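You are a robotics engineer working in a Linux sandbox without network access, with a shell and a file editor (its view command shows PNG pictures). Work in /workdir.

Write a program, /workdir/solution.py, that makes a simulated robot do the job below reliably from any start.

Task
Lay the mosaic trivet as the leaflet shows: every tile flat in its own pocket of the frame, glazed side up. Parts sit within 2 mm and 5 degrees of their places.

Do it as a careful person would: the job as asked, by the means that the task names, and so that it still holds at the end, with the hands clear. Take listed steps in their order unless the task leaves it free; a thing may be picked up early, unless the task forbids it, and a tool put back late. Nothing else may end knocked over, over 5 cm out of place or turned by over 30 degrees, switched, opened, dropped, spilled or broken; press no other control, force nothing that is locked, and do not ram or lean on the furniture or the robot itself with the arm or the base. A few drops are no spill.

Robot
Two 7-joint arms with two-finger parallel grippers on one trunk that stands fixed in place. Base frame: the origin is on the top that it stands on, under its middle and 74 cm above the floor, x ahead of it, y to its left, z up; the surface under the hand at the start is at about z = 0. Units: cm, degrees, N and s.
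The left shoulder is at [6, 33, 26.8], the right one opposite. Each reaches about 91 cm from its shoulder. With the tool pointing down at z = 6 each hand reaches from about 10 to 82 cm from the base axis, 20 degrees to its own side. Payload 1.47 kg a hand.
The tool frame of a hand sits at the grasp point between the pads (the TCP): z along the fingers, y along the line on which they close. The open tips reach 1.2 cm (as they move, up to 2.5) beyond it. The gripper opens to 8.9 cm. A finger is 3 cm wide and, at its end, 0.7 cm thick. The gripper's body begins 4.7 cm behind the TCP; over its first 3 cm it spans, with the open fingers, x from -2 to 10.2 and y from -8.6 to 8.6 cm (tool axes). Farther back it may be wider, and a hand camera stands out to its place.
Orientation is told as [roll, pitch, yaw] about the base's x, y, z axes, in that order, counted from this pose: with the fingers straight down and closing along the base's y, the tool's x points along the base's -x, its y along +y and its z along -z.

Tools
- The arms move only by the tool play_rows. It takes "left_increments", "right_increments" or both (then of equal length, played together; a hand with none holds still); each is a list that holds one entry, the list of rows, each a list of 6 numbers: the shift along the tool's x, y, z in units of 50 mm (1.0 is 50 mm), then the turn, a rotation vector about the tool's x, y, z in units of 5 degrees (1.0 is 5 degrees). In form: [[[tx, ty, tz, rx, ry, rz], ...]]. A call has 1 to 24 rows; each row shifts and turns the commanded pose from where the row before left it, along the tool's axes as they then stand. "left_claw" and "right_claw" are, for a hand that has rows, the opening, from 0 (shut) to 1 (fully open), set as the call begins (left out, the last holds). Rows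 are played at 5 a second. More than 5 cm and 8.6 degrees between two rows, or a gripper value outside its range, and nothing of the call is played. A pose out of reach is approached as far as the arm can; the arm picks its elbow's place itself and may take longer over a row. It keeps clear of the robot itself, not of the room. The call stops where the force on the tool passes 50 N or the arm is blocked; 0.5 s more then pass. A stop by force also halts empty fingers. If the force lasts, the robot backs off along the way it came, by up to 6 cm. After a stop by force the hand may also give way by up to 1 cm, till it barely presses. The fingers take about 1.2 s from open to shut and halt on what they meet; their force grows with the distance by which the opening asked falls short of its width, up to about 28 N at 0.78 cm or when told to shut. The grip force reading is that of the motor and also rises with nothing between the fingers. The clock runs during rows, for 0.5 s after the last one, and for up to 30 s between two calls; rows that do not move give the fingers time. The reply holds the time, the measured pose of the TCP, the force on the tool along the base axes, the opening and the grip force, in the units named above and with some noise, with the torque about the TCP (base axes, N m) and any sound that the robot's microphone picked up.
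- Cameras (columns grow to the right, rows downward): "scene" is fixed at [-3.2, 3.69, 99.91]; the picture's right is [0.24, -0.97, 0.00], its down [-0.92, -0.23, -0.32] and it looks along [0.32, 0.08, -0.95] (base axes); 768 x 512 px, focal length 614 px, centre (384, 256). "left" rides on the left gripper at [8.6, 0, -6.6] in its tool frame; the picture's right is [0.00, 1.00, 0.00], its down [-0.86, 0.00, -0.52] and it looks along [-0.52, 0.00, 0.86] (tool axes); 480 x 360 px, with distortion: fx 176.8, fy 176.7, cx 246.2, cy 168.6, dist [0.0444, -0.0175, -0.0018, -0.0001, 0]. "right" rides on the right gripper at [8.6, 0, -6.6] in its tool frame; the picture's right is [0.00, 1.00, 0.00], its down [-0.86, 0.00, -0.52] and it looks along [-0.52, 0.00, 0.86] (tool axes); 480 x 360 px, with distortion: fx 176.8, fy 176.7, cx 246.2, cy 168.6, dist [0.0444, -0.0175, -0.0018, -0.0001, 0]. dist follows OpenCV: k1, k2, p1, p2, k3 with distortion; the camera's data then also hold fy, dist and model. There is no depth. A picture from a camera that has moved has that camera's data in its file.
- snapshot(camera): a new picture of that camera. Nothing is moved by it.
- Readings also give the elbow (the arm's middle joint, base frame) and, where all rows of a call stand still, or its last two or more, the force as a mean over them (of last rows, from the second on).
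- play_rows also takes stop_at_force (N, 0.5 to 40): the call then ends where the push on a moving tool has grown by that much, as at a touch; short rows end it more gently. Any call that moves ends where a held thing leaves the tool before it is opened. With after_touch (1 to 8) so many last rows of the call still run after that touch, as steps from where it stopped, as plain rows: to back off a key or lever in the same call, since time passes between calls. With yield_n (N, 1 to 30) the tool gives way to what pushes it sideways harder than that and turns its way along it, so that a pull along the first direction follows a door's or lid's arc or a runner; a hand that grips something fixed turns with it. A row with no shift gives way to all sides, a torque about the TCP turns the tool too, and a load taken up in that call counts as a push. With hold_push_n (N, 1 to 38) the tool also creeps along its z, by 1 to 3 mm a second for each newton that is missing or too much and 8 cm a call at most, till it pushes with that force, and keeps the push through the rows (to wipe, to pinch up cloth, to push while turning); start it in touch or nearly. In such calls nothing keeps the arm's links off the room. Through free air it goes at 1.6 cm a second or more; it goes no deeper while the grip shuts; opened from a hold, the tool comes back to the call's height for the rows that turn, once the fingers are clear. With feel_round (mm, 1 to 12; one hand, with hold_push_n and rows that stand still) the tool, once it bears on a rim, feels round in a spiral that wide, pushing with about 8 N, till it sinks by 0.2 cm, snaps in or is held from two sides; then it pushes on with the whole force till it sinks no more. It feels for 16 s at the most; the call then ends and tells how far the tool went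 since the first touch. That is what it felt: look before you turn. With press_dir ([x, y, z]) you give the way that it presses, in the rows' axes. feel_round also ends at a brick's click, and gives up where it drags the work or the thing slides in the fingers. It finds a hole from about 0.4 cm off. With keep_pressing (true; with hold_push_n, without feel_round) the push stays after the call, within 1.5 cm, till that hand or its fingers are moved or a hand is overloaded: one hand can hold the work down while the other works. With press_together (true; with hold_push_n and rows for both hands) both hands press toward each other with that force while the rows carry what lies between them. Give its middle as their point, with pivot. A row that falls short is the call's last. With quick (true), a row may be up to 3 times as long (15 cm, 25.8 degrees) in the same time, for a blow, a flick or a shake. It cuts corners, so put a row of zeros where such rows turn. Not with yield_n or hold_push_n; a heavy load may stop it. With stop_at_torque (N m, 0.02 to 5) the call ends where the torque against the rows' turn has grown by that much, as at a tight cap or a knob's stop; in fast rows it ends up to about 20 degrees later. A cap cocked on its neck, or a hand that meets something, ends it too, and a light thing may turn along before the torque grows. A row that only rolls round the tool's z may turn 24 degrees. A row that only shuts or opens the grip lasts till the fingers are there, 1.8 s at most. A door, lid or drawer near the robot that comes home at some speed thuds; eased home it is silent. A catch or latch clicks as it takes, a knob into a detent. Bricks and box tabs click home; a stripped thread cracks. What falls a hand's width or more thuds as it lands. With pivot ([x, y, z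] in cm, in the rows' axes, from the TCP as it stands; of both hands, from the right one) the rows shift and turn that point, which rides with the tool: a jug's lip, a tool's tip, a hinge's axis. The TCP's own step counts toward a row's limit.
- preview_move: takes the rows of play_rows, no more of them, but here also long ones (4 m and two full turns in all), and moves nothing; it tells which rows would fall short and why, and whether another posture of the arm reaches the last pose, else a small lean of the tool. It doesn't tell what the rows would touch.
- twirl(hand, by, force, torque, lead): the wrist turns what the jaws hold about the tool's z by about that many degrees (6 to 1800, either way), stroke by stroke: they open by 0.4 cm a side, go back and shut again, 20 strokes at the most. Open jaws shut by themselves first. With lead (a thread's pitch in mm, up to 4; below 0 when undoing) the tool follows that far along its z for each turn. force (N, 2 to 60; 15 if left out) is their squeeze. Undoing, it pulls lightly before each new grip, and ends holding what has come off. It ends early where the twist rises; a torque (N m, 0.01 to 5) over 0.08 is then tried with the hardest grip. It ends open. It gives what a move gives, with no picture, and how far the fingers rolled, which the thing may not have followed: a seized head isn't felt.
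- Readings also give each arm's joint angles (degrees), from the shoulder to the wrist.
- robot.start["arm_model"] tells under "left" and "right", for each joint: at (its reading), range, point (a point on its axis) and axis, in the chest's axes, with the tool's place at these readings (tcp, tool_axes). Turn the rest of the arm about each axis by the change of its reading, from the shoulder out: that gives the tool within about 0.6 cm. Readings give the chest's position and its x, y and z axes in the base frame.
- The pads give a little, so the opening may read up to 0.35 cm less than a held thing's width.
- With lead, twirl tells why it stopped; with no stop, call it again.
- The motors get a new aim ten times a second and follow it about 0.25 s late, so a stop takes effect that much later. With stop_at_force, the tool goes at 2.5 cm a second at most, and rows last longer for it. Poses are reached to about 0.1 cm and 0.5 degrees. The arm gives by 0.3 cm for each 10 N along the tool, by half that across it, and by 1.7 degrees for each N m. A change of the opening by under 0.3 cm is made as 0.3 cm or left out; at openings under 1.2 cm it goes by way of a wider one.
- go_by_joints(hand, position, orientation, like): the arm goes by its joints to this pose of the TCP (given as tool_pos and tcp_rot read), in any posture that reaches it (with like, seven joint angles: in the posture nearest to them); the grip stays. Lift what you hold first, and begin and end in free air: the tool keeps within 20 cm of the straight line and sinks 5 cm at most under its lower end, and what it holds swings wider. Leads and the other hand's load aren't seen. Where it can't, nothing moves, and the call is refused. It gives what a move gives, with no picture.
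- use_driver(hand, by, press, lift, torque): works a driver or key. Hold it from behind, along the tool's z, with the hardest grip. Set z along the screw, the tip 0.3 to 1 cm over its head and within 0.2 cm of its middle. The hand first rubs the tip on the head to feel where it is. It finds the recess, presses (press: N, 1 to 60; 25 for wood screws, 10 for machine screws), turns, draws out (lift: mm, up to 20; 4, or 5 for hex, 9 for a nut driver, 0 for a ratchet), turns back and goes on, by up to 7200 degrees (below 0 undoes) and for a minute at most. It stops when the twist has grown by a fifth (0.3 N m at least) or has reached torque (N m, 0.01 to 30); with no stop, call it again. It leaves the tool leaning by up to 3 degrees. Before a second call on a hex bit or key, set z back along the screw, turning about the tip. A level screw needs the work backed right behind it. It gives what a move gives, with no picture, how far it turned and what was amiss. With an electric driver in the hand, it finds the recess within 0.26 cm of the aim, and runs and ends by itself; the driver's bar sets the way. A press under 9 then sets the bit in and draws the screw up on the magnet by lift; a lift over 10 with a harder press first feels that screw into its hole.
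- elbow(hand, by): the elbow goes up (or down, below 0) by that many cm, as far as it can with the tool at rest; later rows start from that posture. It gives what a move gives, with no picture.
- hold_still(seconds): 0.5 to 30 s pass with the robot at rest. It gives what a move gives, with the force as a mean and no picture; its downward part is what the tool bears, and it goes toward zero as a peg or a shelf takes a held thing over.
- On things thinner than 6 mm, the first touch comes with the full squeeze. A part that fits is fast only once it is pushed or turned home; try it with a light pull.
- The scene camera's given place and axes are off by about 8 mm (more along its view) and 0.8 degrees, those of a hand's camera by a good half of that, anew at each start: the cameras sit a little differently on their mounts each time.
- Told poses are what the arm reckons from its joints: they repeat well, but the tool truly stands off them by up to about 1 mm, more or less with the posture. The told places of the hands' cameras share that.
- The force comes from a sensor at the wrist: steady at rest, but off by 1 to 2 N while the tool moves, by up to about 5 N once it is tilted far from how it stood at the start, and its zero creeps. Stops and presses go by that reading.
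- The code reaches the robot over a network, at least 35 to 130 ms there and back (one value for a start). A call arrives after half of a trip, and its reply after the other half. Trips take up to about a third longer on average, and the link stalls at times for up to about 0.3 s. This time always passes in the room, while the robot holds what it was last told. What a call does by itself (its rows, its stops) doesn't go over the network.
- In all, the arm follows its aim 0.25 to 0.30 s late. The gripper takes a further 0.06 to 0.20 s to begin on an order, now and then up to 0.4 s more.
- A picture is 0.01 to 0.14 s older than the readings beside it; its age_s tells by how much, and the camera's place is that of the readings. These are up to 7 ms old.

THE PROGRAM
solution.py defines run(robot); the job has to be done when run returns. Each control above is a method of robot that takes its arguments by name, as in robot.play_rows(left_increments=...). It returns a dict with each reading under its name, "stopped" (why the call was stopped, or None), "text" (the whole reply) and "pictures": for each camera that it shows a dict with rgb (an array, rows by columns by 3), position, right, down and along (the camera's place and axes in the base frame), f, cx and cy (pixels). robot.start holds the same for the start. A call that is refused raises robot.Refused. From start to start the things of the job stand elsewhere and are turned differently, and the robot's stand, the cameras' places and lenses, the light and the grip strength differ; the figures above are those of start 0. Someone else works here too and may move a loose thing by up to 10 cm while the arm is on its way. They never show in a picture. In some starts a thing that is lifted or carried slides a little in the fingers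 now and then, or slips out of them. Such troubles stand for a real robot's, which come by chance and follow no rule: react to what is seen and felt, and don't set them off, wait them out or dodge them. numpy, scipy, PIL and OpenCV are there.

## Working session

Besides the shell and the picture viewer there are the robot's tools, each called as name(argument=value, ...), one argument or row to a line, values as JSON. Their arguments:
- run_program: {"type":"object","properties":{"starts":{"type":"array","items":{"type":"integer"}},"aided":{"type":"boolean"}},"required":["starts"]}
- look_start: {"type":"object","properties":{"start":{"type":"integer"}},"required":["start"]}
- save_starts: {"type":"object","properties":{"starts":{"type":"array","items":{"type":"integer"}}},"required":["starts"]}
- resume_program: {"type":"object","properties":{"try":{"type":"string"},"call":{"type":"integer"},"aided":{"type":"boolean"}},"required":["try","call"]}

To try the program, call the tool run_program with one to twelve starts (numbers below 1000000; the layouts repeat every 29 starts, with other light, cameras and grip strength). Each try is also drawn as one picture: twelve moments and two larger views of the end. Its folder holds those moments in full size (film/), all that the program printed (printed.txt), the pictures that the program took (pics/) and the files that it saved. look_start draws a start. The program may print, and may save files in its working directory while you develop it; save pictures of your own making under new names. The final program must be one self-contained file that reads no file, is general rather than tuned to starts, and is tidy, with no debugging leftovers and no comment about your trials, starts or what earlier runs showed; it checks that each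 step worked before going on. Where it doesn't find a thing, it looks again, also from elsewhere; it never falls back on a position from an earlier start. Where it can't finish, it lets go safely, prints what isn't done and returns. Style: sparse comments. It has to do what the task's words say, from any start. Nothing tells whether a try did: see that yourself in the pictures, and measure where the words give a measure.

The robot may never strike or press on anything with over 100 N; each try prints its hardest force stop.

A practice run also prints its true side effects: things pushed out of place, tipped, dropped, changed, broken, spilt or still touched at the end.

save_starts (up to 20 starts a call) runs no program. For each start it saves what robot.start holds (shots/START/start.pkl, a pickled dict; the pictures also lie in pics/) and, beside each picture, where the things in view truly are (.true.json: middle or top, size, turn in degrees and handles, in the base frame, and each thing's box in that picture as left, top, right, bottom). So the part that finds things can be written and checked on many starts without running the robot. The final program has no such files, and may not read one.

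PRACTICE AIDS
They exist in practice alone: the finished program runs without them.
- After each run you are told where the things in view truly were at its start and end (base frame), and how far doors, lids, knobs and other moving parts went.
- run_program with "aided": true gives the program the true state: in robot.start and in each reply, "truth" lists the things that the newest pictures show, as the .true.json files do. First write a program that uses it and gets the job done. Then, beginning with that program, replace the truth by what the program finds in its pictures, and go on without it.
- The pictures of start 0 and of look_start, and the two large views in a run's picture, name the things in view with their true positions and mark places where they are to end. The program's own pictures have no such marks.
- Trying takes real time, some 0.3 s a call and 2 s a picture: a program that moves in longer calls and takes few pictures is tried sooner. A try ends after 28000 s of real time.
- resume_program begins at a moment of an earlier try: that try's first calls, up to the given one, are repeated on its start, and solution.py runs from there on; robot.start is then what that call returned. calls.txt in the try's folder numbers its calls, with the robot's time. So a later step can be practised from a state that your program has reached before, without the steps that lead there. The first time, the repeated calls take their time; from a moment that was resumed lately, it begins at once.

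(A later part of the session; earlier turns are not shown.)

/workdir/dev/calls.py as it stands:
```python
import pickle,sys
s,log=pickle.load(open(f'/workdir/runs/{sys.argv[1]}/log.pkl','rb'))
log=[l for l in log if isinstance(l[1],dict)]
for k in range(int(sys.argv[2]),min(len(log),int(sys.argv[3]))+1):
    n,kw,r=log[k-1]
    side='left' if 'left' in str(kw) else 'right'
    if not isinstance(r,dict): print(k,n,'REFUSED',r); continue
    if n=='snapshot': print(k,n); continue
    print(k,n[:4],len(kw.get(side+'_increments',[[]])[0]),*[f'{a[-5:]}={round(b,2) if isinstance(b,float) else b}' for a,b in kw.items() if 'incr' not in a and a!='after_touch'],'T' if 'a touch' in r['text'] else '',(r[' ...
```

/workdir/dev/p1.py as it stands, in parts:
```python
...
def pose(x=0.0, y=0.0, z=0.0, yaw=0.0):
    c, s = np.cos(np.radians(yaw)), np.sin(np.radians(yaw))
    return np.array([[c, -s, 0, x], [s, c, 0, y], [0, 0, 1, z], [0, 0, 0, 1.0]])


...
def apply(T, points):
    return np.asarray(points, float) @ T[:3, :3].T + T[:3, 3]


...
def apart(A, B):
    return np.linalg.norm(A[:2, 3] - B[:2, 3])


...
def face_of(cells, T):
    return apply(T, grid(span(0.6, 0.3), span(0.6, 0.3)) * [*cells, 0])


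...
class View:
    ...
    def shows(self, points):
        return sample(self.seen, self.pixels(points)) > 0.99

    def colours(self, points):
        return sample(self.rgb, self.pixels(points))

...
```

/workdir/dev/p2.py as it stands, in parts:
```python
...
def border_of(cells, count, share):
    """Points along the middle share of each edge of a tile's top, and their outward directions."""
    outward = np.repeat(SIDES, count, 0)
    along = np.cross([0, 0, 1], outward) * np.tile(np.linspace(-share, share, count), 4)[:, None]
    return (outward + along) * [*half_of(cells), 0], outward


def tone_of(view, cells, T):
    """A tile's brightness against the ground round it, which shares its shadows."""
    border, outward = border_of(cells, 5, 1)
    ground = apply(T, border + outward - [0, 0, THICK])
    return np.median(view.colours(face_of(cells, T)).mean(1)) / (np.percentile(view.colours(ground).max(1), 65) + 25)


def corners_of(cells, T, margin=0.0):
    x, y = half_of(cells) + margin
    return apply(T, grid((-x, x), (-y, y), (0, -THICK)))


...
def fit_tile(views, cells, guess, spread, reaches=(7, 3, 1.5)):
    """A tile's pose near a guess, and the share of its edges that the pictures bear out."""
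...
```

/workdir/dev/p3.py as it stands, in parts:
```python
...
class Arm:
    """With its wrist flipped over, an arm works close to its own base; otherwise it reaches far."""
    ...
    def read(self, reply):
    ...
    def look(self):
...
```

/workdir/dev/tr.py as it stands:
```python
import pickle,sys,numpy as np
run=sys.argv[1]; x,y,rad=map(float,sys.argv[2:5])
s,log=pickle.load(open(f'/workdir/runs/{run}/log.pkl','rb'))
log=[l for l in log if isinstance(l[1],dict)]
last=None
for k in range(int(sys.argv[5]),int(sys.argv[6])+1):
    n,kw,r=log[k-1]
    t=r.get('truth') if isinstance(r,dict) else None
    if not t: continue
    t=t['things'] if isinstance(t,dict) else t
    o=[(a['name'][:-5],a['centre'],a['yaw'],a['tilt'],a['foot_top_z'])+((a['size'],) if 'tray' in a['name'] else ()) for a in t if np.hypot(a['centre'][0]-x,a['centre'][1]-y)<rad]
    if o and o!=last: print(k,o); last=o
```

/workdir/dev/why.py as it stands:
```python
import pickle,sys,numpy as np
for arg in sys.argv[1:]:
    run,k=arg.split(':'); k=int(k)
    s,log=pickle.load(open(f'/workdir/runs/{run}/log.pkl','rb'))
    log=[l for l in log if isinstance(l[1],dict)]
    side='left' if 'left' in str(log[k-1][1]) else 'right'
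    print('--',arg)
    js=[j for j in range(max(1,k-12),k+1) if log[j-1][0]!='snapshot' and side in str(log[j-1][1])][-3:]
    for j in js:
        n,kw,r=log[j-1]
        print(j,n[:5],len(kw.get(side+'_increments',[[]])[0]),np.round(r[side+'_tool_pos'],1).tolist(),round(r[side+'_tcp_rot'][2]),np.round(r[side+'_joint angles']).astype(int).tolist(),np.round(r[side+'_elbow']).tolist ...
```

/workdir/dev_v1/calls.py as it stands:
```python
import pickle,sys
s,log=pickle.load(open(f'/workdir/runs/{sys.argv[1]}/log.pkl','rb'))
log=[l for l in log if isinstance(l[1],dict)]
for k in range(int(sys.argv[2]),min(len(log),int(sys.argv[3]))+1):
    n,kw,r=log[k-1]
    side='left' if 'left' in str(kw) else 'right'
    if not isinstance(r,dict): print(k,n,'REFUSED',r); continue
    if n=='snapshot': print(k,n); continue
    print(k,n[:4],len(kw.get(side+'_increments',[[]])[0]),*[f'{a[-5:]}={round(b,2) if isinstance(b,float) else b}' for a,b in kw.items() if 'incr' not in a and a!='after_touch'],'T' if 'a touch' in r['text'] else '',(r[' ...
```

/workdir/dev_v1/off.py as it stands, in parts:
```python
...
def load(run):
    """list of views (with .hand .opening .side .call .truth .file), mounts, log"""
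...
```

```bash
cd /workdir && python dev/why.py 018_start12:351 018_start12:613 018_start14:53 018_start14:67 018_start18:57 018_start18:82 018_start2:137 018_start2:548 018_start4:566 | cut -c1-260; sed -n '/^\[39[0-9]\]/,/^\[48/p' runs/018_start12/trace.txt | cut -c1-150 | grep -v survey; python dev/calls.py 018_start12 396 405
```

```text
-- 018_start12:351
348 play_ 12 [35.9, 22.9, 9.3] 0 [29, 50, 47, 81, -38, 65, -98] [26.0, -18.0, 43.0] []
349 play_ 14 [32.7, -18.6, 20.2] -45 [-15, -41, 38, 149, 26, 68, -130] [-9.0, -26.0, 52.0] []
351 play_ 16 [32.8, 31.6, 19.9] -44 [-105, -68, 134, 20, 42, 98, -75] [17.0, -6.0, 34.0] ['row 14 (row 14: the arm is stretched; short by 1.5 cm and 1.0 degrees)']
-- 018_start12:613
609 play_ 11 [28.6, 4.2, 24.0] 8 [-1, -13, 56, 122, 11, 65, -139] [3.0, -29.0, 56.0] []
611 play_ 12 [32.6, -19.0, 20.1] -45 [-10, -39, 34, 150, 22, 66, -127] [-8.0, -28.0, 52.0] []
613 play_ 17 [32.7, 31.7, 20.0] -45 [60, 66, 40, 24, -36, 95, -60] [17.0, -7.0, 35.0] ['row 15 (row 15: the arm is stretched; short by 1.3 cm and 1.0 degrees)']
-- 018_start14:53
49 play_ 7 [31.5, 5.2, 14.0] 8 [-11, 13, 70, 126, -16, 50, -119] [15.0, -30.0, 55.0] []
51 play_ 10 [28.2, -18.2, 20.0] 0 [4, -45, 26, 155, 20, 68, -165] [-12.0, -32.0, 51.0] []
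53 play_ 16 [27.3, 23.2, 19.9] 3 [33, 37, 51, 84, -29, 73, -97] [21.0, -19.0, 48.0] ['row 13 (row 13: the arm would meet the other arm; short by 3.6 cm and 2.0 degrees)']
-- 018_start14:67
65 play_ 24 [28.4, 1.6, 19.9] -132 [6, -14, 49, 131, 12, 59, 0] [2.0, -29.0, 56.0] []
66 play_ 24 [27.5, 22.4, 19.8] -23 [28, 38, 56, 86, -32, 73, -69] [22.0, -20.0, 48.0] ['row 20 (row 20: the arm would meet the other arm; short by 1.0 cm and 5.0 degrees)']
67 play_ 4 [28.5, 24.3, 19.9] -12 [32, 42, 56, 79, -35, 76, -80] [22.0, -18.0, 46.0] []
-- 018_start18:57
55 go_by 0 [33.0, -65.1, 30.0] -100 [-47, -12, -2, 117, -1, 74, -129] [5.0, -33.0, 57.0] [']']
56 play_ 24 [27.9, 9.2, 22.8] -5 [-10, 4, 74, 116, -4, 63, -110] [10.0, -29.0, 56.0] [']']
57 play_ 10 [26.9, 22.9, 21.6] -1 [29, 37, 56, 84, -31, 75, -91] [21.0, -19.0, 48.0] ['row 5 (row 5: the arm would meet the other arm; short by 2.6 cm and 0.0 degrees)', ']']
-- 018_start18:82
79 play_ 12 [27.7, -14.2, 19.9] -45 [-4, -46, 39, 152, 29, 70, -120] [-12.0, -28.0, 50.0] [']']
80 elbow 0 [27.7, -14.1, 19.9] -45 [29, -36, 11, 153, 7, 62, -100] [-6.0, -39.0, 53.0] ['row 1', ']']
82 play_ 17 [26.6, 23.8, 20.0] 6 [50, 30, 26, 85, -13, 69, -108] [16.0, -17.0, 50.0] ['row 12 (row 12: the arm would meet the other arm; short by 0.3 cm and 0.0 degrees)', ']']
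-- 018_start2:137
135 play_ 5 [31.1, -12.7, 3.3] 0 [47, 56, 29, 71, 152, -60, 79] [23.0, 12.0, 39.0] []
136 play_ 13 [31.1, -12.7, 9.3] 0 [46, 52, 32, 68, 153, -67, 77] [22.0, 12.0, 41.0] []
137 play_ 20 [29.5, 29.1, 17.1] 0 [-96, 28, 123, 141, 152, -58, 45] [9.0, 44.0, 54.0] ["row 14 (row 14: the arm would meet the robot's body; short by 2.3 cm and 3.0 degrees)"]
-- 018_start2:548
544 play_ 16 [27.3, 0.2, 12.0] -35 [38, 22, 25, 109, 168, -52, 33] [17.0, 22.0, 52.0] []
546 play_ 16 [26.5, 4.4, 12.0] 55 [46, 14, 10, 118, 176, -48, 113] [14.0, 24.0, 54.0] []
548 play_ 15 [30.0, 35.4, 18.1] 25 [-96, 44, 118, 142, 139, -69, 74] [9.0, 52.0, 50.0] ["row 11 (row 11: the arm would meet the robot's body; short by 3.5 cm and 1.0 degrees)"]
-- 018_start4:566
562 play_ 16 [24.3, -2.4, 12.0] -60 [44, 24, 24, 107, 168, -52, 13] [16.0, 20.0, 52.0] []
564 play_ 16 [25.4, 1.6, 12.0] 30 [49, 17, 11, 114, 176, -49, 93] [14.0, 22.0, 53.0] []
566 play_ 17 [30.3, 29.6, 17.2] 3 [-87, 35, 118, 141, 145, -62, 57] [12.0, 48.0, 52.0] ["row 11 (row 11: the arm would meet the robot's body; short by 3.8 cm and 0.0 degrees)"]
[390] PLAN left False (2, 1) white [35.918 22.328] [5.2 1.3] 0 0 0.36 7.0
[393]   look [  35.558   22.345 -175.806] 0.56 white 1.15 1.35 6.7
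[403] Setback: the fingers did not close on the tile
[404] Setback: stopped in row 3 (left hand): the held thing left the tool; the commanded pose is now the measured one
[409] found frame [34.315  5.002  2.187 -0.068 -0.334 -0.036] 0.74
[421] STRAY (2, 1) 4 [35.694 23.086  1.483] 2 0.43 0.62
[427] PLAN left False (2, 1) white [35.695 23.151] [5.2 1.3] 90 90 0.36 8.3
[430]   look [  35.73    23.04  -174.719] 1.0 white 1.37 1.4 10.0
[440] Setback: the fingers did not close on the tile
[441] Setback: stopped in row 3 (left hand): the held thing left the tool; the commanded pose is now the measured one
[446] found frame [34.341  5.031  2.177 -0.047 -0.296 -0.161] 0.73
[453] STRAY (2, 1) 3 [36.554 23.082  1.451] 2 0.71 0.5
[459] PLAN left False (2, 1) white [36.593 23.129] [5.2 1.3] 180 0 0.36 7.0
[462]   look [36.571 23.077  5.326] 1.0 white 1.4 1.39 10.7
[472] Setback: the fingers did not close on the tile
[473] Setback: stopped in row 3 (left hand): the held thing left the tool; the commanded pose is now the measured one
[478] found frame [34.323  5.012  2.21  -0.256 -0.22  -0.195] 0.73
[487] STRAY (2, 1) 4 [36.713 22.024  1.512] 1 0.7 0.75
396 play 1   [35.54, 22.31, 4.15] [0.1, 0.0, -175.8] [-0.6, -1.0, 0.6] 1.24 0.2
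397 play 5 _claw=0.35   [35.54, 22.3, 4.15] [0.1, 0.0, -175.9] [-0.5, -1.0, 0.6] 3.04 0.1
398 play 12 force=3 T  [35.6, 22.34, 3.87] [0.1, 0.0, -175.9] [-0.3, -1.9, 3.0] 3.04 0.0
399 play 1   [35.6, 22.34, 3.87] [0.1, 0.0, -175.9] [-0.3, -1.9, 3.1] 3.04 0.1
400 play 1   [35.61, 22.3, 3.87] [0.0, 0.1, -175.8] [-0.1, -1.3, 5.6] 3.04 0.2
401 play 1   [35.61, 22.29, 3.87] [0.0, 0.1, -175.8] [-0.3, -1.4, 5.7] 3.04 0.2
402 play 1   [35.61, 22.29, 3.87] [0.0, 0.1, -175.8] [-0.2, -1.4, 5.8] 3.04 0.2
403 play 5 _claw=0.0   [35.66, 22.27, 3.84] [0.1, 0.1, -175.8] [-0.2, -1.7, 6.6] 0.0 22.1
404 play 5 _claw=0.06  stopped in row 3 (left hand): the held thing left the tool; the comman [35.64, 22.27, 3.89] [0.0, 0.0, -175.8] [-0.5, -1.5, 2.3] 0.48 0.1
405 play 5 _claw=0.11   [35.62, 22.27, 3.91] [0.0, 0.0, -175.7] [-0.7, -0.8, 1.6] 0.97 0.2
```

```bash
cd /workdir && sed -n '/^\[22[0-9]\]/,/^\[32/p' runs/018_start28/trace.txt | cut -c1-150 | grep -v survey; python dev/calls.py 018_start28 230 236;  python dev/calls.py 018_start28 296 300; grep -h held runs/018_*/trace.txt | grep top | awk '{print $NF}' | sort -n | uniq -c | tr '\n' ';'
```

```text
[220] PLAN right False (1, 1) grey [38.706 -8.606] [ 6.5 -6.5] 90 0 0.36 8.3
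[224]   look [  38.732   -8.58  -145.083] 1.0 grey 0.84 0.88 14.1
[234] Setback: the fingers did not close on the tile
[238] found frame [36.479 10.043  2.167 -0.171 -0.37  -4.664] 0.6
[246] STRAY (1, 1) 3 [38.99  -8.279  1.507] 2 0.78 0.79
[253] PLAN right False (1, 1) grey [39.084 -8.324] [ 6.5 -6.5] 270 0 0.36 8.3
[256]   look [ 38.914  -8.335 -55.039] 1.0 grey 0.9 0.88 14.8
[266] Setback: the fingers did not close on the tile
[270] found frame [36.447 10.054  2.158 -0.135 -0.425 -4.591] 0.58
[278] STRAY (1, 1) 3 [38.959 -8.207  1.488] 2 0.73 0.67
[286] PLAN right False (1, 1) grey [38.87 -8.28] [ 6.5 -6.5] 270 0 0.36 8.3
[289]   look [38.946 -8.272 35.225] 1.0 grey 0.89 0.89 13.4
[299] Setback: the fingers did not close on the tile
[300] Setback: stopped in row 4 (right hand): the held thing left the tool; the commanded pose is now the measured one
[304] found frame [36.427 10.044  2.134 -0.105 -0.34  -4.709] 0.6
[312] STRAY (1, 1) 3 [39.317 -7.794  1.451] 6 0.72 0.75
[312] relocate -0.06 [39.304 -7.816  1.202  0.     0.    35.939] 2.4 1.2
[318] Setback: the fingers did not close on the tile
[322] found frame [36.322  9.902  2.264 -0.293 -0.452 -4.868] 0.62
230 play 1   [38.82, -8.53, 3.84] [0.1, -0.2, -55.0] [-0.4, 0.9, 3.7] 3.12 0.0
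231 play 1   [38.87, -8.49, 3.82] [0.2, -0.3, -55.0] [-0.6, 1.4, 5.5] 3.17 0.2
232 play 1   [38.83, -8.51, 3.83] [0.3, -0.3, -55.0] [-0.3, 1.2, 5.7] 3.17 0.0
233 play 1   [38.83, -8.52, 3.83] [0.3, -0.3, -55.0] [-0.4, 1.0, 5.5] 3.17 0.1
234 play 5 _claw=0.0   [38.81, -8.54, 3.8] [0.0, 0.0, -55.0] [-0.9, 0.8, 7.1] 0.0 21.6
235 play 5 _claw=0.06   [38.78, -8.56, 3.85] [-0.1, 0.0, -55.0] [-0.3, 0.9, 2.7] 0.35 0.0
236 play 5   [38.72, -8.56, 8.8] [-0.1, 0.0, -55.0] [0.4, 0.9, 1.1] 0.4 0.0
296 play 1   [38.96, -8.26, 3.87] [0.2, -0.1, -54.6] [-0.1, 0.6, 5.6] 3.12 0.2
297 play 1   [38.96, -8.26, 3.86] [0.2, -0.1, -54.6] [-0.2, 0.2, 5.6] 3.12 0.4
298 play 1   [38.96, -8.26, 3.86] [0.2, -0.1, -54.6] [0.0, 0.3, 5.5] 3.12 0.3
299 play 5 _claw=0.0   [38.87, -8.34, 3.85] [0.1, -0.1, -54.6] [-2.2, -0.8, 8.6] 0.0 22.0
300 play 5 _claw=0.06  stopped in row 4 (right hand): the held thing left the tool; the comma [38.82, -8.36, 3.9] [0.2, 0.0, -54.6] [-0.6, 0.6, 2.7] 0.48 0.0
     10 one;     28 2.35;     66 2.37;     35 4.96;      5 4.97;
```

```bash
cd /workdir && python dev/calls.py 018_start28 222 230; python dev/tr.py 018_start28 38.8 -8.5 5.5 220 236;  python dev/calls.py 018_start28 289 296; python dev/tr.py 018_start28 38.8 -8.5 2 286 301; python dev/calls.py 018_start12 393 398;  python dev/tr.py 018_start12 35.6 22.3 2 390 404; python dev/calls.py 018_start12 430 436;  python dev/tr.py 018_start12 35.6 22.3 2 428 441
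```

```text
222 play 2   [32.94, 65.21, 30.13] [0.1, 0.0, 50.1] [-1.1, 0.1, 0.2] 1.25 0.0
223 play 18 _claw=0.15   [44.42, -14.56, 6.79] [0.2, 0.1, -46.7] [0.2, 1.0, 1.0] 1.31 0.0
224 snapshot
225 play 6   [38.66, -8.58, 4.52] [0.0, -0.2, -55.0] [0.3, 1.0, 1.0] 1.31 0.0
226 play 20 force=1.5 T  [38.8, -8.57, 3.91] [0.0, -0.1, -55.0] [-0.1, 0.6, 3.7] 1.31 0.1
227 play 1   [38.78, -8.58, 4.15] [0.0, -0.2, -55.0] [0.1, 1.2, 1.1] 1.31 0.1
228 play 5 _claw=0.35   [38.77, -8.56, 4.19] [0.0, -0.2, -55.0] [0.2, 0.9, 1.2] 3.12 0.1
229 play 13 force=3 T  [38.82, -8.52, 3.85] [0.1, -0.2, -55.0] [-0.5, 0.8, 3.7] 3.12 0.1
230 play 1   [38.82, -8.53, 3.84] [0.1, -0.2, -55.0] [-0.4, 0.9, 3.7] 3.12 0.0
220 [('large white', [43.7, -10.9, 0.9], -92.0, 0, [0.4, 1.4]), ('small grey', [38.7, -8.5, 0.9], 124.0, 0, [0.4, 1.4])]
226 [('large white', [43.7, -10.9, 0.9], -92.0, 0, [0.4, 1.4]), ('small grey', [38.8, -8.5, 0.9], 124.0, 0, [0.4, 1.4])]
227 [('large white', [43.7, -10.9, 0.9], -92.0, 0, [0.4, 1.4]), ('small grey', [38.7, -8.5, 0.9], 124.0, 0, [0.4, 1.4])]
234 [('large white', [43.2, -11.2, 0.9], -92.0, 0, [0.4, 1.4]), ('small grey', [38.9, -8.4, 0.9], 125.0, 0, [0.4, 1.4])]
235 [('large white', [43.3, -11.2, 0.9], -92.0, 0, [0.4, 1.4]), ('small grey', [39.0, -8.3, 0.9], 125.0, 0, [0.4, 1.4])]
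289 snapshot
290 play 6   [38.88, -8.27, 4.4] [-0.1, 0.0, -54.6] [0.0, 0.7, 1.2] 1.31 0.1
291 play 19 force=1.5 T  [38.91, -8.25, 3.92] [0.0, 0.0, -54.6] [-0.2, 0.4, 3.4] 1.28 0.2
292 play 1   [38.97, -8.31, 4.2] [0.0, 0.0, -54.6] [0.1, 0.7, 0.9] 1.31 0.1
293 play 5 _claw=0.35   [38.98, -8.32, 4.2] [0.0, 0.0, -54.6] [-0.2, 0.7, 0.6] 3.12 0.1
294 play 13 force=3 T  [38.93, -8.29, 3.88] [0.1, -0.1, -54.6] [1.1, 0.7, 2.9] 3.12 0.5
295 play 1   [38.93, -8.28, 3.88] [0.1, -0.1, -54.6] [0.3, 0.5, 3.7] 3.12 0.2
296 play 1   [38.96, -8.26, 3.87] [0.2, -0.1, -54.6] [-0.1, 0.6, 5.6] 3.12 0.2
286 [('small grey', [39.0, -8.2, 0.9], 125.0, 0, [0.4, 1.4])]
299 [('small grey', [39.2, -7.9, 0.9], 125.0, 0, [0.4, 1.4])]
301 [('small grey', [39.3, -7.9, 0.9], 125.0, 0, [0.4, 1.4])]
393 snapshot
394 play 5   [35.57, 22.37, 4.55] [0.2, 0.0, -175.4] [-0.6, -0.7, 0.6] 1.24 0.1
395 play 20 force=1.5 T  [35.55, 22.37, 3.93] [0.1, 0.0, -175.4] [-1.2, -0.7, 3.6] 1.24 0.1
396 play 1   [35.54, 22.31, 4.15] [0.1, 0.0, -175.8] [-0.6, -1.0, 0.6] 1.24 0.2
397 play 5 _claw=0.35   [35.54, 22.3, 4.15] [0.1, 0.0, -175.9] [-0.5, -1.0, 0.6] 3.04 0.1
398 play 12 force=3 T  [35.6, 22.34, 3.87] [0.1, 0.0, -175.9] [-0.3, -1.9, 3.0] 3.04 0.0
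390 [('oblong white', [35.6, 22.4, 1.4], -176.0, 31, [0.4, 2.4])]
394 [('oblong white', [35.7, 22.0, 0.9], -176.0, 0, [0.4, 1.4])]
403 [('oblong white', [35.7, 22.9, 0.9], -175.0, 0, [0.4, 1.4])]
404 [('oblong white', [35.7, 23.0, 0.9], -175.0, 0, [0.4, 1.4])]
430 snapshot
431 play 6   [35.66, 23.03, 4.53] [-0.1, 0.0, -84.6] [-0.7, -0.6, 0.5] 1.36 0.1
432 play 20 force=1.5 T  [35.71, 22.99, 3.92] [-0.1, 0.0, -84.6] [-1.2, -0.3, 3.4] 1.32 0.0
433 play 1   [35.71, 23.01, 4.12] [-0.1, 0.0, -84.6] [-0.7, -0.6, 0.4] 1.36 0.1
434 play 5 _claw=0.64   [35.72, 23.01, 4.21] [-0.1, 0.0, -84.6] [-0.5, -0.6, 0.4] 5.67 0.0
435 play 16 force=3 T  [35.72, 23.01, 3.57] [-0.1, 0.0, -84.6] [-0.7, -0.9, 0.6] 5.67 0.4
436 play 1   [35.72, 23.01, 3.57] [-0.1, 0.0, -84.6] [-0.6, -0.8, 0.8] 5.67 0.2
428 [('oblong white', [35.7, 23.1, 0.9], -175.0, 0, [0.4, 1.4])]
440 [('oblong white', [36.4, 23.1, 0.9], -175.0, 0, [0.4, 1.4])]
441 [('oblong white', [36.5, 23.1, 0.9], -175.0, 0, [0.4, 1.4])]
```

```bash
cd /workdir && cat > dev/slips.py <<'E'
import pickle,sys,glob,numpy as np,re
for d in sorted(sum([glob.glob(f'/workdir/runs/{a}_*') for a in sys.argv[1:]],[])):
    try: s,log=pickle.load(open(d+'/log.pkl','rb'))
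    except Exception: continue
    log=[l for l in log if isinstance(l[1],dict)]
    tr=open(d+'/trace.txt').read().split('\n')
    out=[]
    for i,l in enumerate(tr):
        m=re.match(r'\[(\d+)\]\s+top .* held \[(.*)\] (.*)',l)
        if not m: continue
        k=int(m[1]); depth=float(m[2].split()[2]); side='left' if 'left' in str(log[k-1][1]) else 'right'
        seq=[]; name=None
        for j in range(k,k+6):
            if j>len(log): break
            r=log[j-1][2]
            if not isinstance(r,dict) or side+'_tool_pos' not in r or log[j-1][0]=='snapshot': continue
            t=r.get('truth'); t=t['things'] if isinstance(t,dict) else t
            p=np.array(r[side+'_tool_pos'])
            if name is None: name=min([a for a in t if 'tile' in a['name']],key=lambda a:np.linalg.norm(np.array(a['centre'])-p))['name']
            a=min([a for a in t if a['name']==name],key=lambda a:np.linalg.norm(np.array(a['centre'])-p),default=None)
            if a is None: continue
            seq.append((np.array(a['centre'])-p,a['tilt'],r[side+'_opening'],r['clock'],j-k))
        dz=[round(q[0][2]-seq[0][0][2],1) for q in seq]
        if max(abs(np.array(dz)))>0.15 or max(q[1] for q in seq)>2:
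            out.append(f'   {k} {name} w{m[3]} d{depth:.2f} '+' '.join(f'{q[4]}:{z}/{q[1]}/{q[2]}@{q[3]-seq[0][3]:.0f}' for q,z in zip(seq,dz)))
    n=sum(' held [' in l for l in tr); deep=sum(float(re.search(r'held \[(.*)\]',l)[1].split()[2])>0.43 for l in tr if ' held [' in l)
    print(d[-12:],n,'deep',deep); print('\n'.join(out))
E
python dev/slips.py 015 016 017 018
```

```text
s/015_start1 8 deep 6
   79 oblong grey tile w2.36 d0.50 0:0.0/0/2.36@0 1:-3.4/0/2.36@1 2:-3.4/0/2.36@5 4:-2.3/0/2.36@7
   192 oblong white tile w2.36 d0.28 0:0.0/0/2.36@0 1:-3.1/0/2.36@2 2:-3.1/0/2.36@4 4:-2.2/0/2.36@6
   218 large white tile w2.36 d0.26 0:0.0/0/2.36@0 1:-3.1/0/2.36@2 2:-3.1/0/2.36@7 3:-3.2/0/2.36@11 5:-2.3/0/2.36@13
s/015_start2 16 deep 7
   106 oblong grey tile w2.35 d0.50 0:0.0/0/2.35@0 1:-3.3/0/2.35@1 2:-3.4/0/2.35@4 4:-2.4/0/2.35@6
   132 oblong black tile w2.35 d0.47 0:0.0/0/2.35@0 1:-3.4/0/2.35@1 2:-3.3/0/2.35@5 4:-2.3/0/2.35@6
   240 oblong white tile w2.35 d0.25 0:0.0/0/2.35@0 1:-3.1/0/2.35@1 2:-3.0/0/2.35@5 4:-2.3/0/2.35@6
   261 small grey tile w2.35 d0.24 0:0.0/0/2.35@0 1:-0.0/0/2.35@1 2:-3.1/0/0.0@3 4:-3.1/0/0.4@5 5:-6.1/0/0.4@6
s/015_start3 8 deep 5
   96 small grey tile w2.37 d0.47 0:0.0/0/2.37@0 1:0.0/0/2.37@1 2:-1.7/0/0.0@4 4:-1.7/0/0.41@6 5:-4.7/0/0.41@8
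   183 oblong white tile w2.37 d0.23 0:0.0/0/2.37@0 1:-3.1/0/2.37@1 2:-3.1/0/2.37@4 4:-2.3/0/2.37@6
   205 oblong black tile w2.37 d0.28 0:0.0/0/2.37@0 1:-3.2/0/2.37@1 2:-3.2/0/2.37@5 4:-2.4/0/2.37@7
   259 large black tile w2.37 d0.27 0:0.0/0/2.37@0 1:-3.2/0/2.37@1 2:-3.1/0/2.37@5 4:-2.4/0/2.37@7
s/016_start1 0 deep 0

s/016_start3 0 deep 0

s/017_start1 19 deep 8
   126 oblong white tile w2.36 d0.42 0:0.0/0/2.36@0 1:-3.3/0/2.36@1 2:-3.2/0/2.36@5 4:-2.4/0/2.36@7 5:-1.1/0/2.36@12
   318 oblong grey tile w2.36 d0.51 0:0.0/0/2.36@0 1:-3.5/0/2.36@2 2:-3.4/0/2.36@4 4:-2.4/0/2.36@6 5:-1.1/0/2.36@12
   341 large white tile w2.36 d0.29 0:0.0/0/2.36@0 1:-3.2/0/2.36@1 2:-3.3/0/2.36@5 4:-2.5/0/2.36@7 5:-1.4/0/2.36@12
s/017_start2 0 deep 0

s/017_start3 0 deep 0

/018_start12 20 deep 14
   61 small grey tile w2.35 d0.45 0:0.0/0/2.35@0 1:0.0/1/2.35@1 2:-0.2/0/2.35@5 4:-0.2/0/2.35@6 5:-0.2/0/2.35@12
   99 oblong black tile w2.35 d0.44 0:0.0/0/2.35@0 1:-3.3/0/2.35@1 2:-3.3/0/2.35@5 4:-2.4/0/2.35@7 5:-1.0/0/2.35@13
   136 oblong white tile w2.35 d0.39 0:0.0/0/2.35@0 1:-3.4/0/2.35@1 2:-3.4/0/2.35@5 4:-2.4/0/2.35@7 5:-1.5/0/2.35@11
   199 oblong black tile w2.35 d0.40 0:0.0/0/2.35@0 1:-3.3/0/2.35@1 2:-3.3/0/2.35@7 3:-3.3/0/2.35@11 5:-2.4/0/2.35@13
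   325 oblong white tile w2.35 d0.42 0:0.0/0/2.35@0 1:0.0/0/2.35@2 2:-2.8/23/0.0@5 3:-4.8/23/0.0@7 4:-19.5/0/8.88@11
   532 large black tile w4.96 d0.38 0:0.0/0/4.96@0 1:0.0/0/4.96@1 2:-3.6/0/3.15@4 3:-3.5/0/0.0@6 4:-5.5/0/0.0@7 5:-16.5/0/8.88@14
/018_start14 21 deep 12
   105 oblong grey tile w2.37 d0.46 0:0.0/0/2.37@0 1:-3.4/0/2.37@1 2:-3.4/0/2.37@4 4:-2.4/0/2.37@6 5:-1.1/0/2.37@12
   125 oblong black tile w2.37 d0.54 0:0.0/0/2.37@0 1:-3.4/0/2.37@2 2:-3.4/0/2.37@7 3:-3.4/0/2.37@12 5:-2.4/0/2.37@13
   162 large grey tile w2.37 d0.41 0:0.0/0/2.37@0 1:-3.2/0/2.37@1 2:-3.2/0/2.37@6 4:-2.3/0/2.37@7 5:-1.5/0/2.37@12
/018_start18 0 deep 0

s/018_start2 20 deep 12
   83 small grey tile w2.35 d0.47 0:0.0/0/2.35@0 1:-0.0/0/2.35@1 2:-0.1/0/2.35@5 4:-1.1/11/0.0@7 5:-4.0/11/0.0@8
   158 oblong white tile w2.35 d0.45 0:0.0/0/2.35@0 1:-3.3/0/2.35@1 2:-3.2/0/2.35@5 4:-2.3/0/2.35@7 5:-1.1/0/2.35@12
   198 oblong black tile w2.35 d0.49 0:0.0/0/2.35@0 1:-3.4/0/2.35@1 2:-3.4/0/2.35@4 4:-2.4/0/2.35@6 5:-1.3/0/2.35@11
   236 oblong grey tile w2.35 d0.45 0:0.0/0/2.35@0 1:-3.4/0/2.35@1 2:-3.3/0/2.35@4 4:-2.4/0/2.35@6 5:-1.1/0/2.35@12
   335 oblong white tile w2.35 d0.37 0:0.0/0/2.35@0 1:-0.0/0/2.35@1 2:-1.5/0/0.0@4 3:-3.6/0/0.0@5 4:-19.2/0/8.88@9
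   487 large black tile w4.96 d0.47 0:0.0/0/4.96@0 1:0.1/0/4.96@1 2:-0.2/1/4.96@5 4:-0.2/0/4.96@7 5:-0.3/0/4.96@12
/018_start21 20 deep 15
   84 oblong grey tile w2.37 d0.52 0:0.0/0/2.37@0 1:-3.4/0/2.37@1 2:-3.4/0/2.37@5 4:-2.4/0/2.37@7 5:-1.2/0/2.37@12
   102 large black tile w2.37 d0.52 0:0.0/0/2.37@0 1:-3.4/0/2.37@2 2:-3.4/0/2.37@5 4:-2.4/0/2.37@7 5:-1.3/0/2.37@12
   159 small white tile w2.37 d0.42 0:0.0/0/2.37@0 1:0.0/0/2.37@1 2:-3.4/0/0.0@4 3:-5.3/0/0.0@5 4:-15.6/0/8.83@12 5:-20.6/0/8.83@15
   233 oblong white tile w2.37 d0.45 0:0.0/0/2.37@0 1:-3.4/0/2.37@2 2:-3.3/0/2.37@5 4:-2.5/0/2.37@6 5:-1.6/0/2.37@11
   427 large black tile w4.97 d0.42 0:0.0/0/4.97@0 1:0.0/0/4.97@1 2:-0.0/0/4.97@5 4:-0.9/15/3.56@6 5:-1.9/15/0.0@7
/018_start28 22 deep 13
   84 large black tile w2.37 d0.47 0:0.0/0/2.37@0 1:-3.4/0/2.37@2 2:-3.3/0/2.37@5 4:-2.4/0/2.37@7 5:-1.2/0/2.37@13
   103 oblong black tile w2.37 d0.49 0:0.0/0/2.37@0 1:-3.4/0/2.37@1 2:-3.3/0/2.37@7 3:-3.3/0/2.37@11 5:-2.4/0/2.37@13
   122 small grey tile w2.37 d0.46 0:0.0/0/2.37@0 1:0.0/0/2.37@2 2:-3.3/0/0.0@3 3:-5.3/0/0.0@5 4:-19.4/0/8.83@9
   173 oblong white tile w2.37 d0.44 0:0.0/0/2.37@0 1:-3.3/0/2.37@2 2:-3.3/0/2.37@5 4:-2.4/0/2.37@7 5:-1.5/0/2.37@11
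   559 large white tile w4.96 d0.42 0:0.0/0/4.96@0 1:-0.0/0/4.96@1 2:-3.1/9/3.17@4 3:-3.1/9/0.0@5 4:-5.0/9/0.0@6 5:-17.0/9/8.83@13
   635 large grey tile w4.96 d0.50 0:0.0/0/4.96@0 1:0.0/1/4.96@1 2:-0.2/0/4.96@7 3:-0.3/0/4.96@11 5:-0.3/0/4.96@12
s/018_start3 9 deep 7
   77 oblong white tile w2.37 d0.46 0:0.0/0/2.37@0 1:-3.3/0/2.37@1 2:-3.4/0/2.37@5 4:-2.4/0/2.37@6 5:-1.1/0/2.37@12
   132 small white tile w2.37 d0.50 0:0.0/0/2.37@0 1:-0.0/0/2.37@1 2:-0.3/0/2.37@6 4:-0.2/0/2.37@7 5:-0.2/0/2.37@12
   152 small grey tile w2.37 d0.37 0:0.0/0/2.37@0 1:0.0/0/2.37@1 2:-3.7/0/0.0@4 3:-5.7/0/0.0@5 4:-19.4/0/8.83@8
   231 large black tile w2.37 d0.30 0:0.0/0/2.37@0 1:-3.2/0/2.37@1 2:-3.2/0/0.0@4 3:-5.2/0/0.0@6 4:-20.4/0/8.83@9
   271 oblong grey tile w2.37 d0.45 0:0.0/0/2.37@0 1:-3.4/0/2.37@1 2:-3.4/0/2.37@4 4:-2.4/0/2.37@6 5:-1.2/0/2.37@11
   289 large black tile w2.37 d0.43 0:0.0/0/2.37@0 1:-3.3/0/2.37@1 2:-3.3/0/2.37@5 4:-2.4/0/2.37@7 5:-1.5/0/2.37@12
s/018_start4 22 deep 12
   64 oblong white tile w2.37 d0.46 0:0.0/0/2.37@0 1:-3.4/0/2.37@1 2:-3.4/0/2.37@5 4:-2.4/0/2.37@7 5:-1.2/0/2.37@12
   122 oblong black tile w2.37 d0.52 0:0.0/0/2.37@0 1:-3.4/0/2.37@1 2:-3.4/0/2.37@7 3:-3.4/0/2.37@11 5:-2.4/0/2.37@13
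   145 small grey tile w2.37 d0.43 0:0.0/0/2.37@0 1:-3.4/0/2.37@1 2:-2.3/0/2.37@7 3:-2.2/0/2.37@8 5:-1.3/0/2.37@10
   250 oblong white tile w2.37 d0.41 0:0.0/0/2.37@0 1:-3.3/0/0.0@1 2:-5.3/0/0.0@2 3:-19.4/0/8.9@8 5:-26.5/0/8.9@14
   390 large white tile w4.96 d0.43 0:0.0/0/4.96@0 1:-3.6/0/2.11@1 2:-3.6/0/0.0@2 3:-5.6/0/0.0@4 4:-20.8/0/8.9@9
   446 large black tile w4.96 d0.48 0:0.0/0/4.96@0 1:-0.0/0/4.96@1 2:-3.6/0/0.9@3 3:-3.6/0/0.0@4 4:-5.6/0/0.0@5 5:-15.5/0/8.9@12
   504 large black tile w4.96 d0.46 0:0.0/0/4.96@0 1:-3.6/0/3.58@2 2:-3.6/0/0.0@2 3:-5.6/0/0.0@4 4:-19.7/0/8.9@8
```

```bash
cd /workdir && cat > dev/pecks.py <<'E'
import sys,glob,re
tot=0
for d in sorted(sum([glob.glob(f'/workdir/runs/{a}_*') for a in sys.argv[1:]],[])):
    t=open(d+'/trace.txt').read()
    out=[]
    for b in t.split('PLAN')[1:]:
        h=re.search(r'held \[(.*)\]',b); p=re.findall(r'peck \[(.*)\]',b); s=re.findall(r'seated (.*)',b)
        if not p: continue
        cells=re.search(r'\((\d), (\d)\)',b)
        out.append('%s%s d%.2f '%(cells[1],cells[2],float(h[1].split()[2]))+','.join('%.2f'%float(q.split()[2]) for q in p)+('' if s and abs(float(s[0]))<0.1 else ' S'+str(s)))
    print(d[-11:],' | '.join(out).replace('0.','.'))
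E
python dev/pecks.py 017 018
```

```text
/017_start1 11 d.42 -.00 | 11 d.49 -.02 | 11 d.44 -.04 | 11 d.53 .01 S[] | 11 d.54 .00 | 11 d.52 .11 | 11 d.37 .36 | 11 d.51 -.03 | 11 d.29 .28 | 21 d.39 .41 | 21 d.38 .41,.38,.39 | 21 d.38 .35,.35,.34 | 21 d.34 .31,.32,.32 | 21 d.32 .31 | 21 d.35 .32 | 22 d.49 .49,.50 | 22 d.43 .44 | 22 d.37 .36,.38 | 22 d.44 .43
/017_start2 
/017_start3 
018_start12 11 d.45 .21 | 11 d.51 .00 | 11 d.44 -.01 | 11 d.42 .00 | 11 d.39 .38 | 11 d.47 .01 | 11 d.47 .00 | 11 d.40 -.02 | 21 d.45 .42,.43,.43,.43 | 21 d.50 .52,.52,.50,.51 | 21 d.44 .44,.46,.42,.44 | 21 d.43 .42 | 21 d.37 .40,.37,.39,.39 | 21 d.48 .52,.53,.52,.53 | 22 d.49 .52,.54,.55,.53 | 22 d.44 .45 | 22 d.47 .49 | 22 d.44 .48,.48,.46
018_start14 11 d.49 .08 | 11 d.46 .01 | 11 d.54 .03 | 11 d.50 .13 | 11 d.41 .42 | 11 d.49 -.01 | 11 d.46 -.01 | 11 d.41 .03 | 21 d.37 .39 | 21 d.53 .58,.56,.56,.60 S[] | 21 d.36 .38 | 21 d.37 .40,.39,.40 | 21 d.43 .44 | 21 d.29 .29,.33 | 21 d.30 .33 | 22 d.52 .56,.58,.55,.58 S[] | 22 d.40 .44,.43,.43,.44 | 22 d.49 .53,.54,.53,.55 S[] | 22 d.50 .54,.54,.53,.54 | 22 d.41 .45 | 22 d.51 .56,.53,.54,.55
018_start18 
/018_start2 11 d.43 .04 | 11 d.45 .01 | 11 d.51 .12 | 11 d.49 .24 | 11 d.48 .07 | 11 d.45 -.02 | 11 d.39 .37 | 11 d.32 .31 | 21 d.43 .44 | 21 d.36 .37 | 21 d.39 .39 | 21 d.43 .40 | 21 d.38 .37,.35 | 21 d.43 .44 | 22 d.46 .47 | 22 d.47 .47,.48 | 22 d.37 .40,.42 | 22 d.45 .50,.48
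018_start21 11 d.47 .02 | 11 d.52 .11 | 11 d.52 .13 | 11 d.49 -.01 | 11 d.52 .11 | 11 d.48 -.01 | 11 d.48 .21,.15 | 11 d.45 .41,.42 | 21 d.35 .29,.32,.32 | 21 d.44 .40 | 21 d.37 .31 | 21 d.37 .36 | 21 d.45 .45 | 21 d.45 .41 | 22 d.48 .50,.46 | 22 d.46 .49 | 22 d.44 .43,.48,.46 | 22 d.48 .49,.46,.49
018_start28 11 d.50 .01 | 11 d.47 .05 | 11 d.49 .09 | 11 d.50 .11 | 11 d.44 .43 | 11 d.36 .02 | 11 d.41 .01 | 11 d.36 -.00 | 21 d.46 .48,.47 | 21 d.36 .36,.36 | 21 d.37 .37,.39,.37 | 21 d.38 .37 | 21 d.41 .42 | 21 d.39 .39 | 22 d.52 .55,.55,.56,.56 S[] | 22 d.49 .53,.55,.53,.51 | 22 d.50 .54,.55,.55,.55 S[] | 22 d.43 .45 | 22 d.49 .54,.53,.56,.55 | 22 d.47 .50,.50,.49,.51
/018_start3 11 d.47 .05 | 11 d.46 .01 | 11 d.49 .00 | 11 d.44 .04 | 11 d.50 .25 | 11 d.45 .02 | 11 d.43 .42,.41
/018_start4 11 d.46 .09 | 11 d.43 .05 | 11 d.44 .01 | 11 d.52 .00 | 11 d.43 .02 | 11 d.35 .36,.34,.33 | 11 d.41 .39 | 11 d.31 .04 | 21 d.42 .45 | 21 d.37 .38,.40,.41,.39 | 21 d.45 .49 | 21 d.39 .40 | 21 d.42 .43 | 21 d.40 .40 | 22 d.38 .43 | 22 d.46 .48 | 22 d.44 .47 | 22 d.47 .52,.51,.51,.52
```

```bash
cd /workdir && grep -h INSPECT runs/01[78]_*/trace.txt | cut -c1-200; python - <<'E'
import glob,json,re,numpy as np
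for d in sorted(glob.glob('shots/*/'),key=lambda s:int(s.split('/')[1]))[:29]:
    f=glob.glob(d+'**/*scene*.true.json',recursive=True)
    t=json.load(open(f[0])); t=t['things'] if isinstance(t,dict) else t
    print(d[6:-1],[(a['centre'][:2],a['yaw'],a['size'][:2]) for a in t if 'tray' in a['name'] or 'frame' in a['name']])
v={}
for f in glob.glob('runs/01[78]_*/trace.txt'):
    for m in re.finditer(r'look \[.*\] (\S+) (\w+) (\S+) (\S+) ',open(f).read()): v.setdefault(m[2],[]).append([float(m[1]),float(m[3]),float(m[4])])
for k,a in v.items(): print(k,np.percentile(a,[0,3,50,97,100],axis=0).T.round(2).tolist())
print(np.percentile([float(x) for f in glob.glob('runs/01[78]_*/trace.txt') for x in re.findall(r'top (\S+) held',open(f).read())],[0,2,10,50,90,98,100]))
E
```

```text
[573] INSPECT {'black': [23, 29, 28, 30, 32, 31], 'grey': [115, 120, 119, 121, 124, 116], 'white': [187, 184, 198, 197, 197, 201]}
[676] INSPECT {'black': [25, 34, 34, 37, 38, 37], 'grey': [119, 133, 129, 133, 137, 130], 'white': [194, 194, 212, 209, 212, 214]}
[619] INSPECT {'black': [31, 34, 36, 39, 42, 41], 'grey': [116, 134, 137, 135, 142, 141], 'white': [204, 195, 226, 218, 223, 229]}
[585] INSPECT {'black': [31, 40, 37, 39, 42, 40], 'grey': [133, 142, 139, 141, 143, 136], 'white': [204, 203, 214, 211, 212, 213]}
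[538] INSPECT {'black': [36, 38, 43, 43, 45, 46], 'grey': [120, 142, 151, 147, 151, 151], 'white': [219, 216, 234, 238, 236, 240]}
[757] INSPECT {'black': [39, 46, 46, 49, 53, 49], 'grey': [164, 169, 166, 170, 170, 166], 'white': [228, 229, 241, 238, 239, 241]}
[608] INSPECT {'black': [33, 40, 38, 40, 42, 41], 'grey': [135, 146, 147, 146, 149, 143], 'white': [217, 218, 231, 228, 230, 232]}
0 [([36.0, 15.0], -90.0, [18.8, 21.8])]
1 [([36.0, 15.0], -90.0, [18.8, 21.8])]
2 [([31.0, 20.0], -90.0, [18.8, 21.8])]
3 [([36.0, 20.0], -90.0, [18.8, 21.8])]
4 [([31.0, 20.0], -90.0, [18.8, 21.8])]
5 [([36.0, 20.0], -90.0, [18.8, 21.8])]
6 [([36.0, 10.0], -90.0, [18.8, 21.8])]
7 [([36.0, 15.0], -90.0, [18.8, 21.8])]
8 [([31.0, 20.0], -90.0, [18.8, 21.8])]
9 [([31.0, 15.0], -90.0, [18.8, 21.8])]
10 [([31.0, 20.0], -90.0, [18.8, 21.8])]
11 [([31.0, 20.0], -90.0, [18.8, 21.8])]
12 [([36.0, 5.0], -90.0, [18.8, 21.8])]
13 [([31.0, 15.0], -90.0, [18.8, 21.8])]
14 [([31.0, 5.0], -90.0, [18.8, 21.8])]
15 [([31.0, 15.0], -90.0, [18.8, 21.8])]
16 [([36.0, 15.0], -90.0, [18.8, 21.8])]
17 [([31.0, 20.0], -90.0, [18.8, 21.8])]
18 [([31.0, 10.0], -90.0, [18.8, 21.8])]
19 [([36.0, 15.0], -90.0, [18.8, 21.8])]
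20 [([31.0, 20.0], -90.0, [18.8, 21.8])]
21 [([36.0, 10.0], -90.0, [18.8, 21.8])]
22 [([36.0, 5.0], -90.0, [18.8, 21.8])]
23 [([31.0, 10.0], -90.0, [18.8, 21.8])]
24 [([36.0, 15.0], -90.0, [18.8, 21.8])]
25 [([31.0, 20.0], -90.0, [18.8, 21.8])]
26 [([31.0, 20.0], -90.0, [18.8, 21.8])]
27 [([36.0, 15.0], -90.0, [18.8, 21.8])]
28 [([38.0, 9.8], -95.0, [18.8, 21.8])]
black [[0.62, 0.71, 0.92, 1.0, 1.0], [0.18, 0.19, 0.22, 0.27, 0.28], [0.09, 0.1, 0.2, 0.24, 0.26]]
grey [[0.46, 0.77, 1.0, 1.0, 1.25], [0.77, 0.8, 0.91, 1.08, 1.08], [0.53, 0.61, 0.87, 1.14, 1.17]]
white [[0.56, 0.93, 1.0, 1.0, 1.0], [1.14, 1.19, 1.37, 1.69, 1.77], [1.19, 1.22, 1.37, 2.1, 2.68]]
[1.27   1.3208 1.39   1.41   1.43   1.44   1.45  ]
```

```bash
cd /workdir && cat dev/tones.py; python - <<'E'
import glob,re,numpy as np
for f in sorted(glob.glob('runs/01[4578]_*/trace.txt')):
    for side in (1,0):
        a=sorted(float(x) for l in open(f) if ' survey ' in l and (float(re.search(r'survey \[\s*\S+\s+([-\d.]+)',l)[1])>20)==side for x in re.findall(r'\), ([\d.]+), ',l))
        a=np.array(a)
        if len(a): print(f[5:16],side,[(a[k].min(),np.median(a[k]).round(2),a[k].max()) for k in (a<.42,(a>=.42)&(a<1.1),a>=1.1) if k.any()].__repr__().replace('np.float64',''))
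E
```

```text
import sys; sys.path.insert(0,'/workdir/dev')
from off import *
im=np.full((780,780,3),255,np.uint8)
D=[]
for run in sys.argv[1:]:
    try: views,mounts,log=load(run)
    except Exception as e: continue
    for v in views:
        z=v.hand[2,3]
        if abs(z-20)<.5 or abs(z-6.8)<.2 and v.opening<1.5:
            for t in spot_tiles(v,level(v.hand@pose(3 if z>10 else -6),1.4),17 if z>10 else 5):
                if t.score<1.5: continue
                border,outward=border_of(t.cells,5,1)
                g=v.colours(apply(t.pose,border+outward-[0,0,1]))
                l=np.median(v.colours(face_of(t.cells,t.pose)).mean(1)); gm=np.percentile(g.max(1),65)
                c=np.median(g,0).argmax()
                D.append((gm,l,c,z))
                cv2.circle(im,(int(gm*3),780-int(l*3)),3,[(0,0,255),(0,160,0),(255,0,0)][c],-1 if z>10 else 1)
cv2.line(im,(0,780),(600,0),(0,0,0))
for k in range(0,780,150): cv2.line(im,(k,0),(k,780),(220,220,220)); cv2.line(im,(0,780-k),(780,780-k),(220,220,220))
cv2.imwrite('/workdir/v/a.png',im); pickle.dump(D,open('/tmp/tones.pkl','wb'))
017_start1/ 1 [((0.24), (0.26), (0.3)), ((1.05), (1.08), (1.08)), ((1.53), (1.66), (1.77))]
017_start1/ 0 [((0.21), (0.22), (0.25)), ((0.9), (0.98), (1.0)), ((1.47), (1.6), (1.68))]
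018_start12 1 [((0.2), (0.22), (0.26)), ((0.87), (0.91), (1.07)), ((1.15), (1.32), (1.4))]
018_start12 0 [((0.02), (0.19), (0.25)), ((0.81), (0.84), (0.86)), ((1.21), (1.27), (1.38))]
018_start14 1 [((0.15), (0.24), (0.27)), ((0.82), (0.87), (0.98)), ((1.22), (1.26), (1.41))]
018_start14 0 [((0.21), (0.23), (0.26)), ((0.83), (0.89), (0.93)), ((1.22), (1.32), (1.38))]
018_start18 0 [((0.26), (0.28), (0.3)), ((0.88), (0.94), (1.0)), ((1.1), (1.21), (1.32))]
018_start2/ 1 [((0.21), (0.24), (0.29)), ((0.87), (0.94), (0.98)), ((1.16), (1.38), (1.42))]
018_start2/ 0 [((0.19), (0.22), (0.24)), ((0.84), (0.9), (1.04)), ((1.23), (1.34), (1.57))]
018_start21 1 [((0.21), (0.24), (0.25)), ((0.88), (0.98), (1.01)), ((1.36), (1.42), (1.45))]
018_start21 0 [((0.22), (0.25), (0.28)), ((0.82), (0.91), (0.93)), ((1.35), (1.45), (1.48))]
018_start28 1 [((0.17), (0.25), (0.27)), ((0.87), (0.94), (0.96)), ((1.2), (1.3), (1.37))]
018_start28 0 [((0.18), (0.2), (0.25)), ((0.78), (0.84), (0.9)), ((1.14), (1.22), (1.28))]
018_start3/ 1 [((0.21), (0.23), (0.25)), ((0.89), (0.98), (1.03)), ((1.3), (1.49), (1.58))]
018_start3/ 0 [((0.2), (0.23), (0.29)), ((0.79), (0.92), (1.08)), ((1.11), (1.44), (1.75))]
018_start4/ 1 [((0.2), (0.24), (0.25)), ((0.89), (0.95), (0.98)), ((1.24), (1.38), (1.44))]
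018_start4/ 0 [((0.19), (0.21), (0.23)), ((0.77), (0.84), (0.87)), ((1.29), (1.31), (1.46))]
```

```bash
cd /workdir && cat > dev/tones2.py <<'E'
import sys; sys.path.insert(0,'/workdir/dev')
from off import *
D=[]
def add(v,things,tag):
    for a in things:
        if 'tile' not in a['name'] or a.get('tilt',0)>1 or abs(a['centre'][2]-0.9)>0.1: continue
        cells={'small':(1,1),'oblong':(2,1),'large':(2,2)}[a['name'].split()[0]]
        T=pose(*a['centre'][:2],1.4,a['yaw'])
        if not v.shows(corners_of(cells,T,1)).all() or apart(T,v.hand@pose(3))>20: continue
        if tag[0]=='s':
            T,sh=fit_tile([v],cells,T,[1,1,.001,.001,.001,3],(4,2))
            if sh<0.5: continue
        border,outward=border_of(cells,5,1)
        g=v.colours(apply(T,border+outward-[0,0,1]))
        f=v.colours(face_of(cells,T))
        D.append((tag,a['name'].split()[1],np.median(f,0),np.percentile(g,65,axis=0),tone_of(v,cells,T)))
for d in sorted(glob.glob('/workdir/runs/01[4578]_*')):
    run=os.path.basename(d)
    try: views,mounts,log=load(run)
    except Exception as e: continue
    for v in views:
        if abs(v.hand[2,3]-20)<.5 and v.truth: add(v,v.truth['things'] if isinstance(v.truth,dict) else v.truth,f'{run}:{v.side}:{v.call}')
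for d in glob.glob('/workdir/shots/*/'):
    s=pickle.load(open(d+'start.pkl','rb'))
    for side in ('left','right'):
        class Rb:
            start=s
            def snapshot(self,camera): return s
        v=Arm(Rb(),side).look()
        t=json.load(open(glob.glob(d+f'**/*{side}*.true.json',recursive=True)[0])); t=t['things'] if isinstance(t,dict) else t
        add(v,t,'s'+d.split('/')[-2]+':'+side+':0')
pickle.dump(D,open('/tmp/tones.pkl','wb'))
ims=[]
for ch in (1,2):
    im=np.full((780,600,3),255,np.uint8)
    for k in range(0,780,150): cv2.line(im,(k,0),(k,780),(220,220,220)); cv2.line(im,(0,780-k),(780,780-k),(220,220,220))
    for tag,sh,f,g,t in D:
        if g.argmax()==ch: cv2.circle(im,(int(g.max()*3),780-int(f.mean()*3)),3,dict(black=(0,0,0),grey=(0,160,0),white=(0,0,255))[sh],1 if tag[0]=='s' else -1)
    cv2.line(im,(0,780-82),(600,780-742),(0,0,0)); ims.append(im)
cv2.imwrite('/workdir/v/a.png',np.hstack(ims)); print(len(D))
E
python dev/tones2.py
```

```text
728
```

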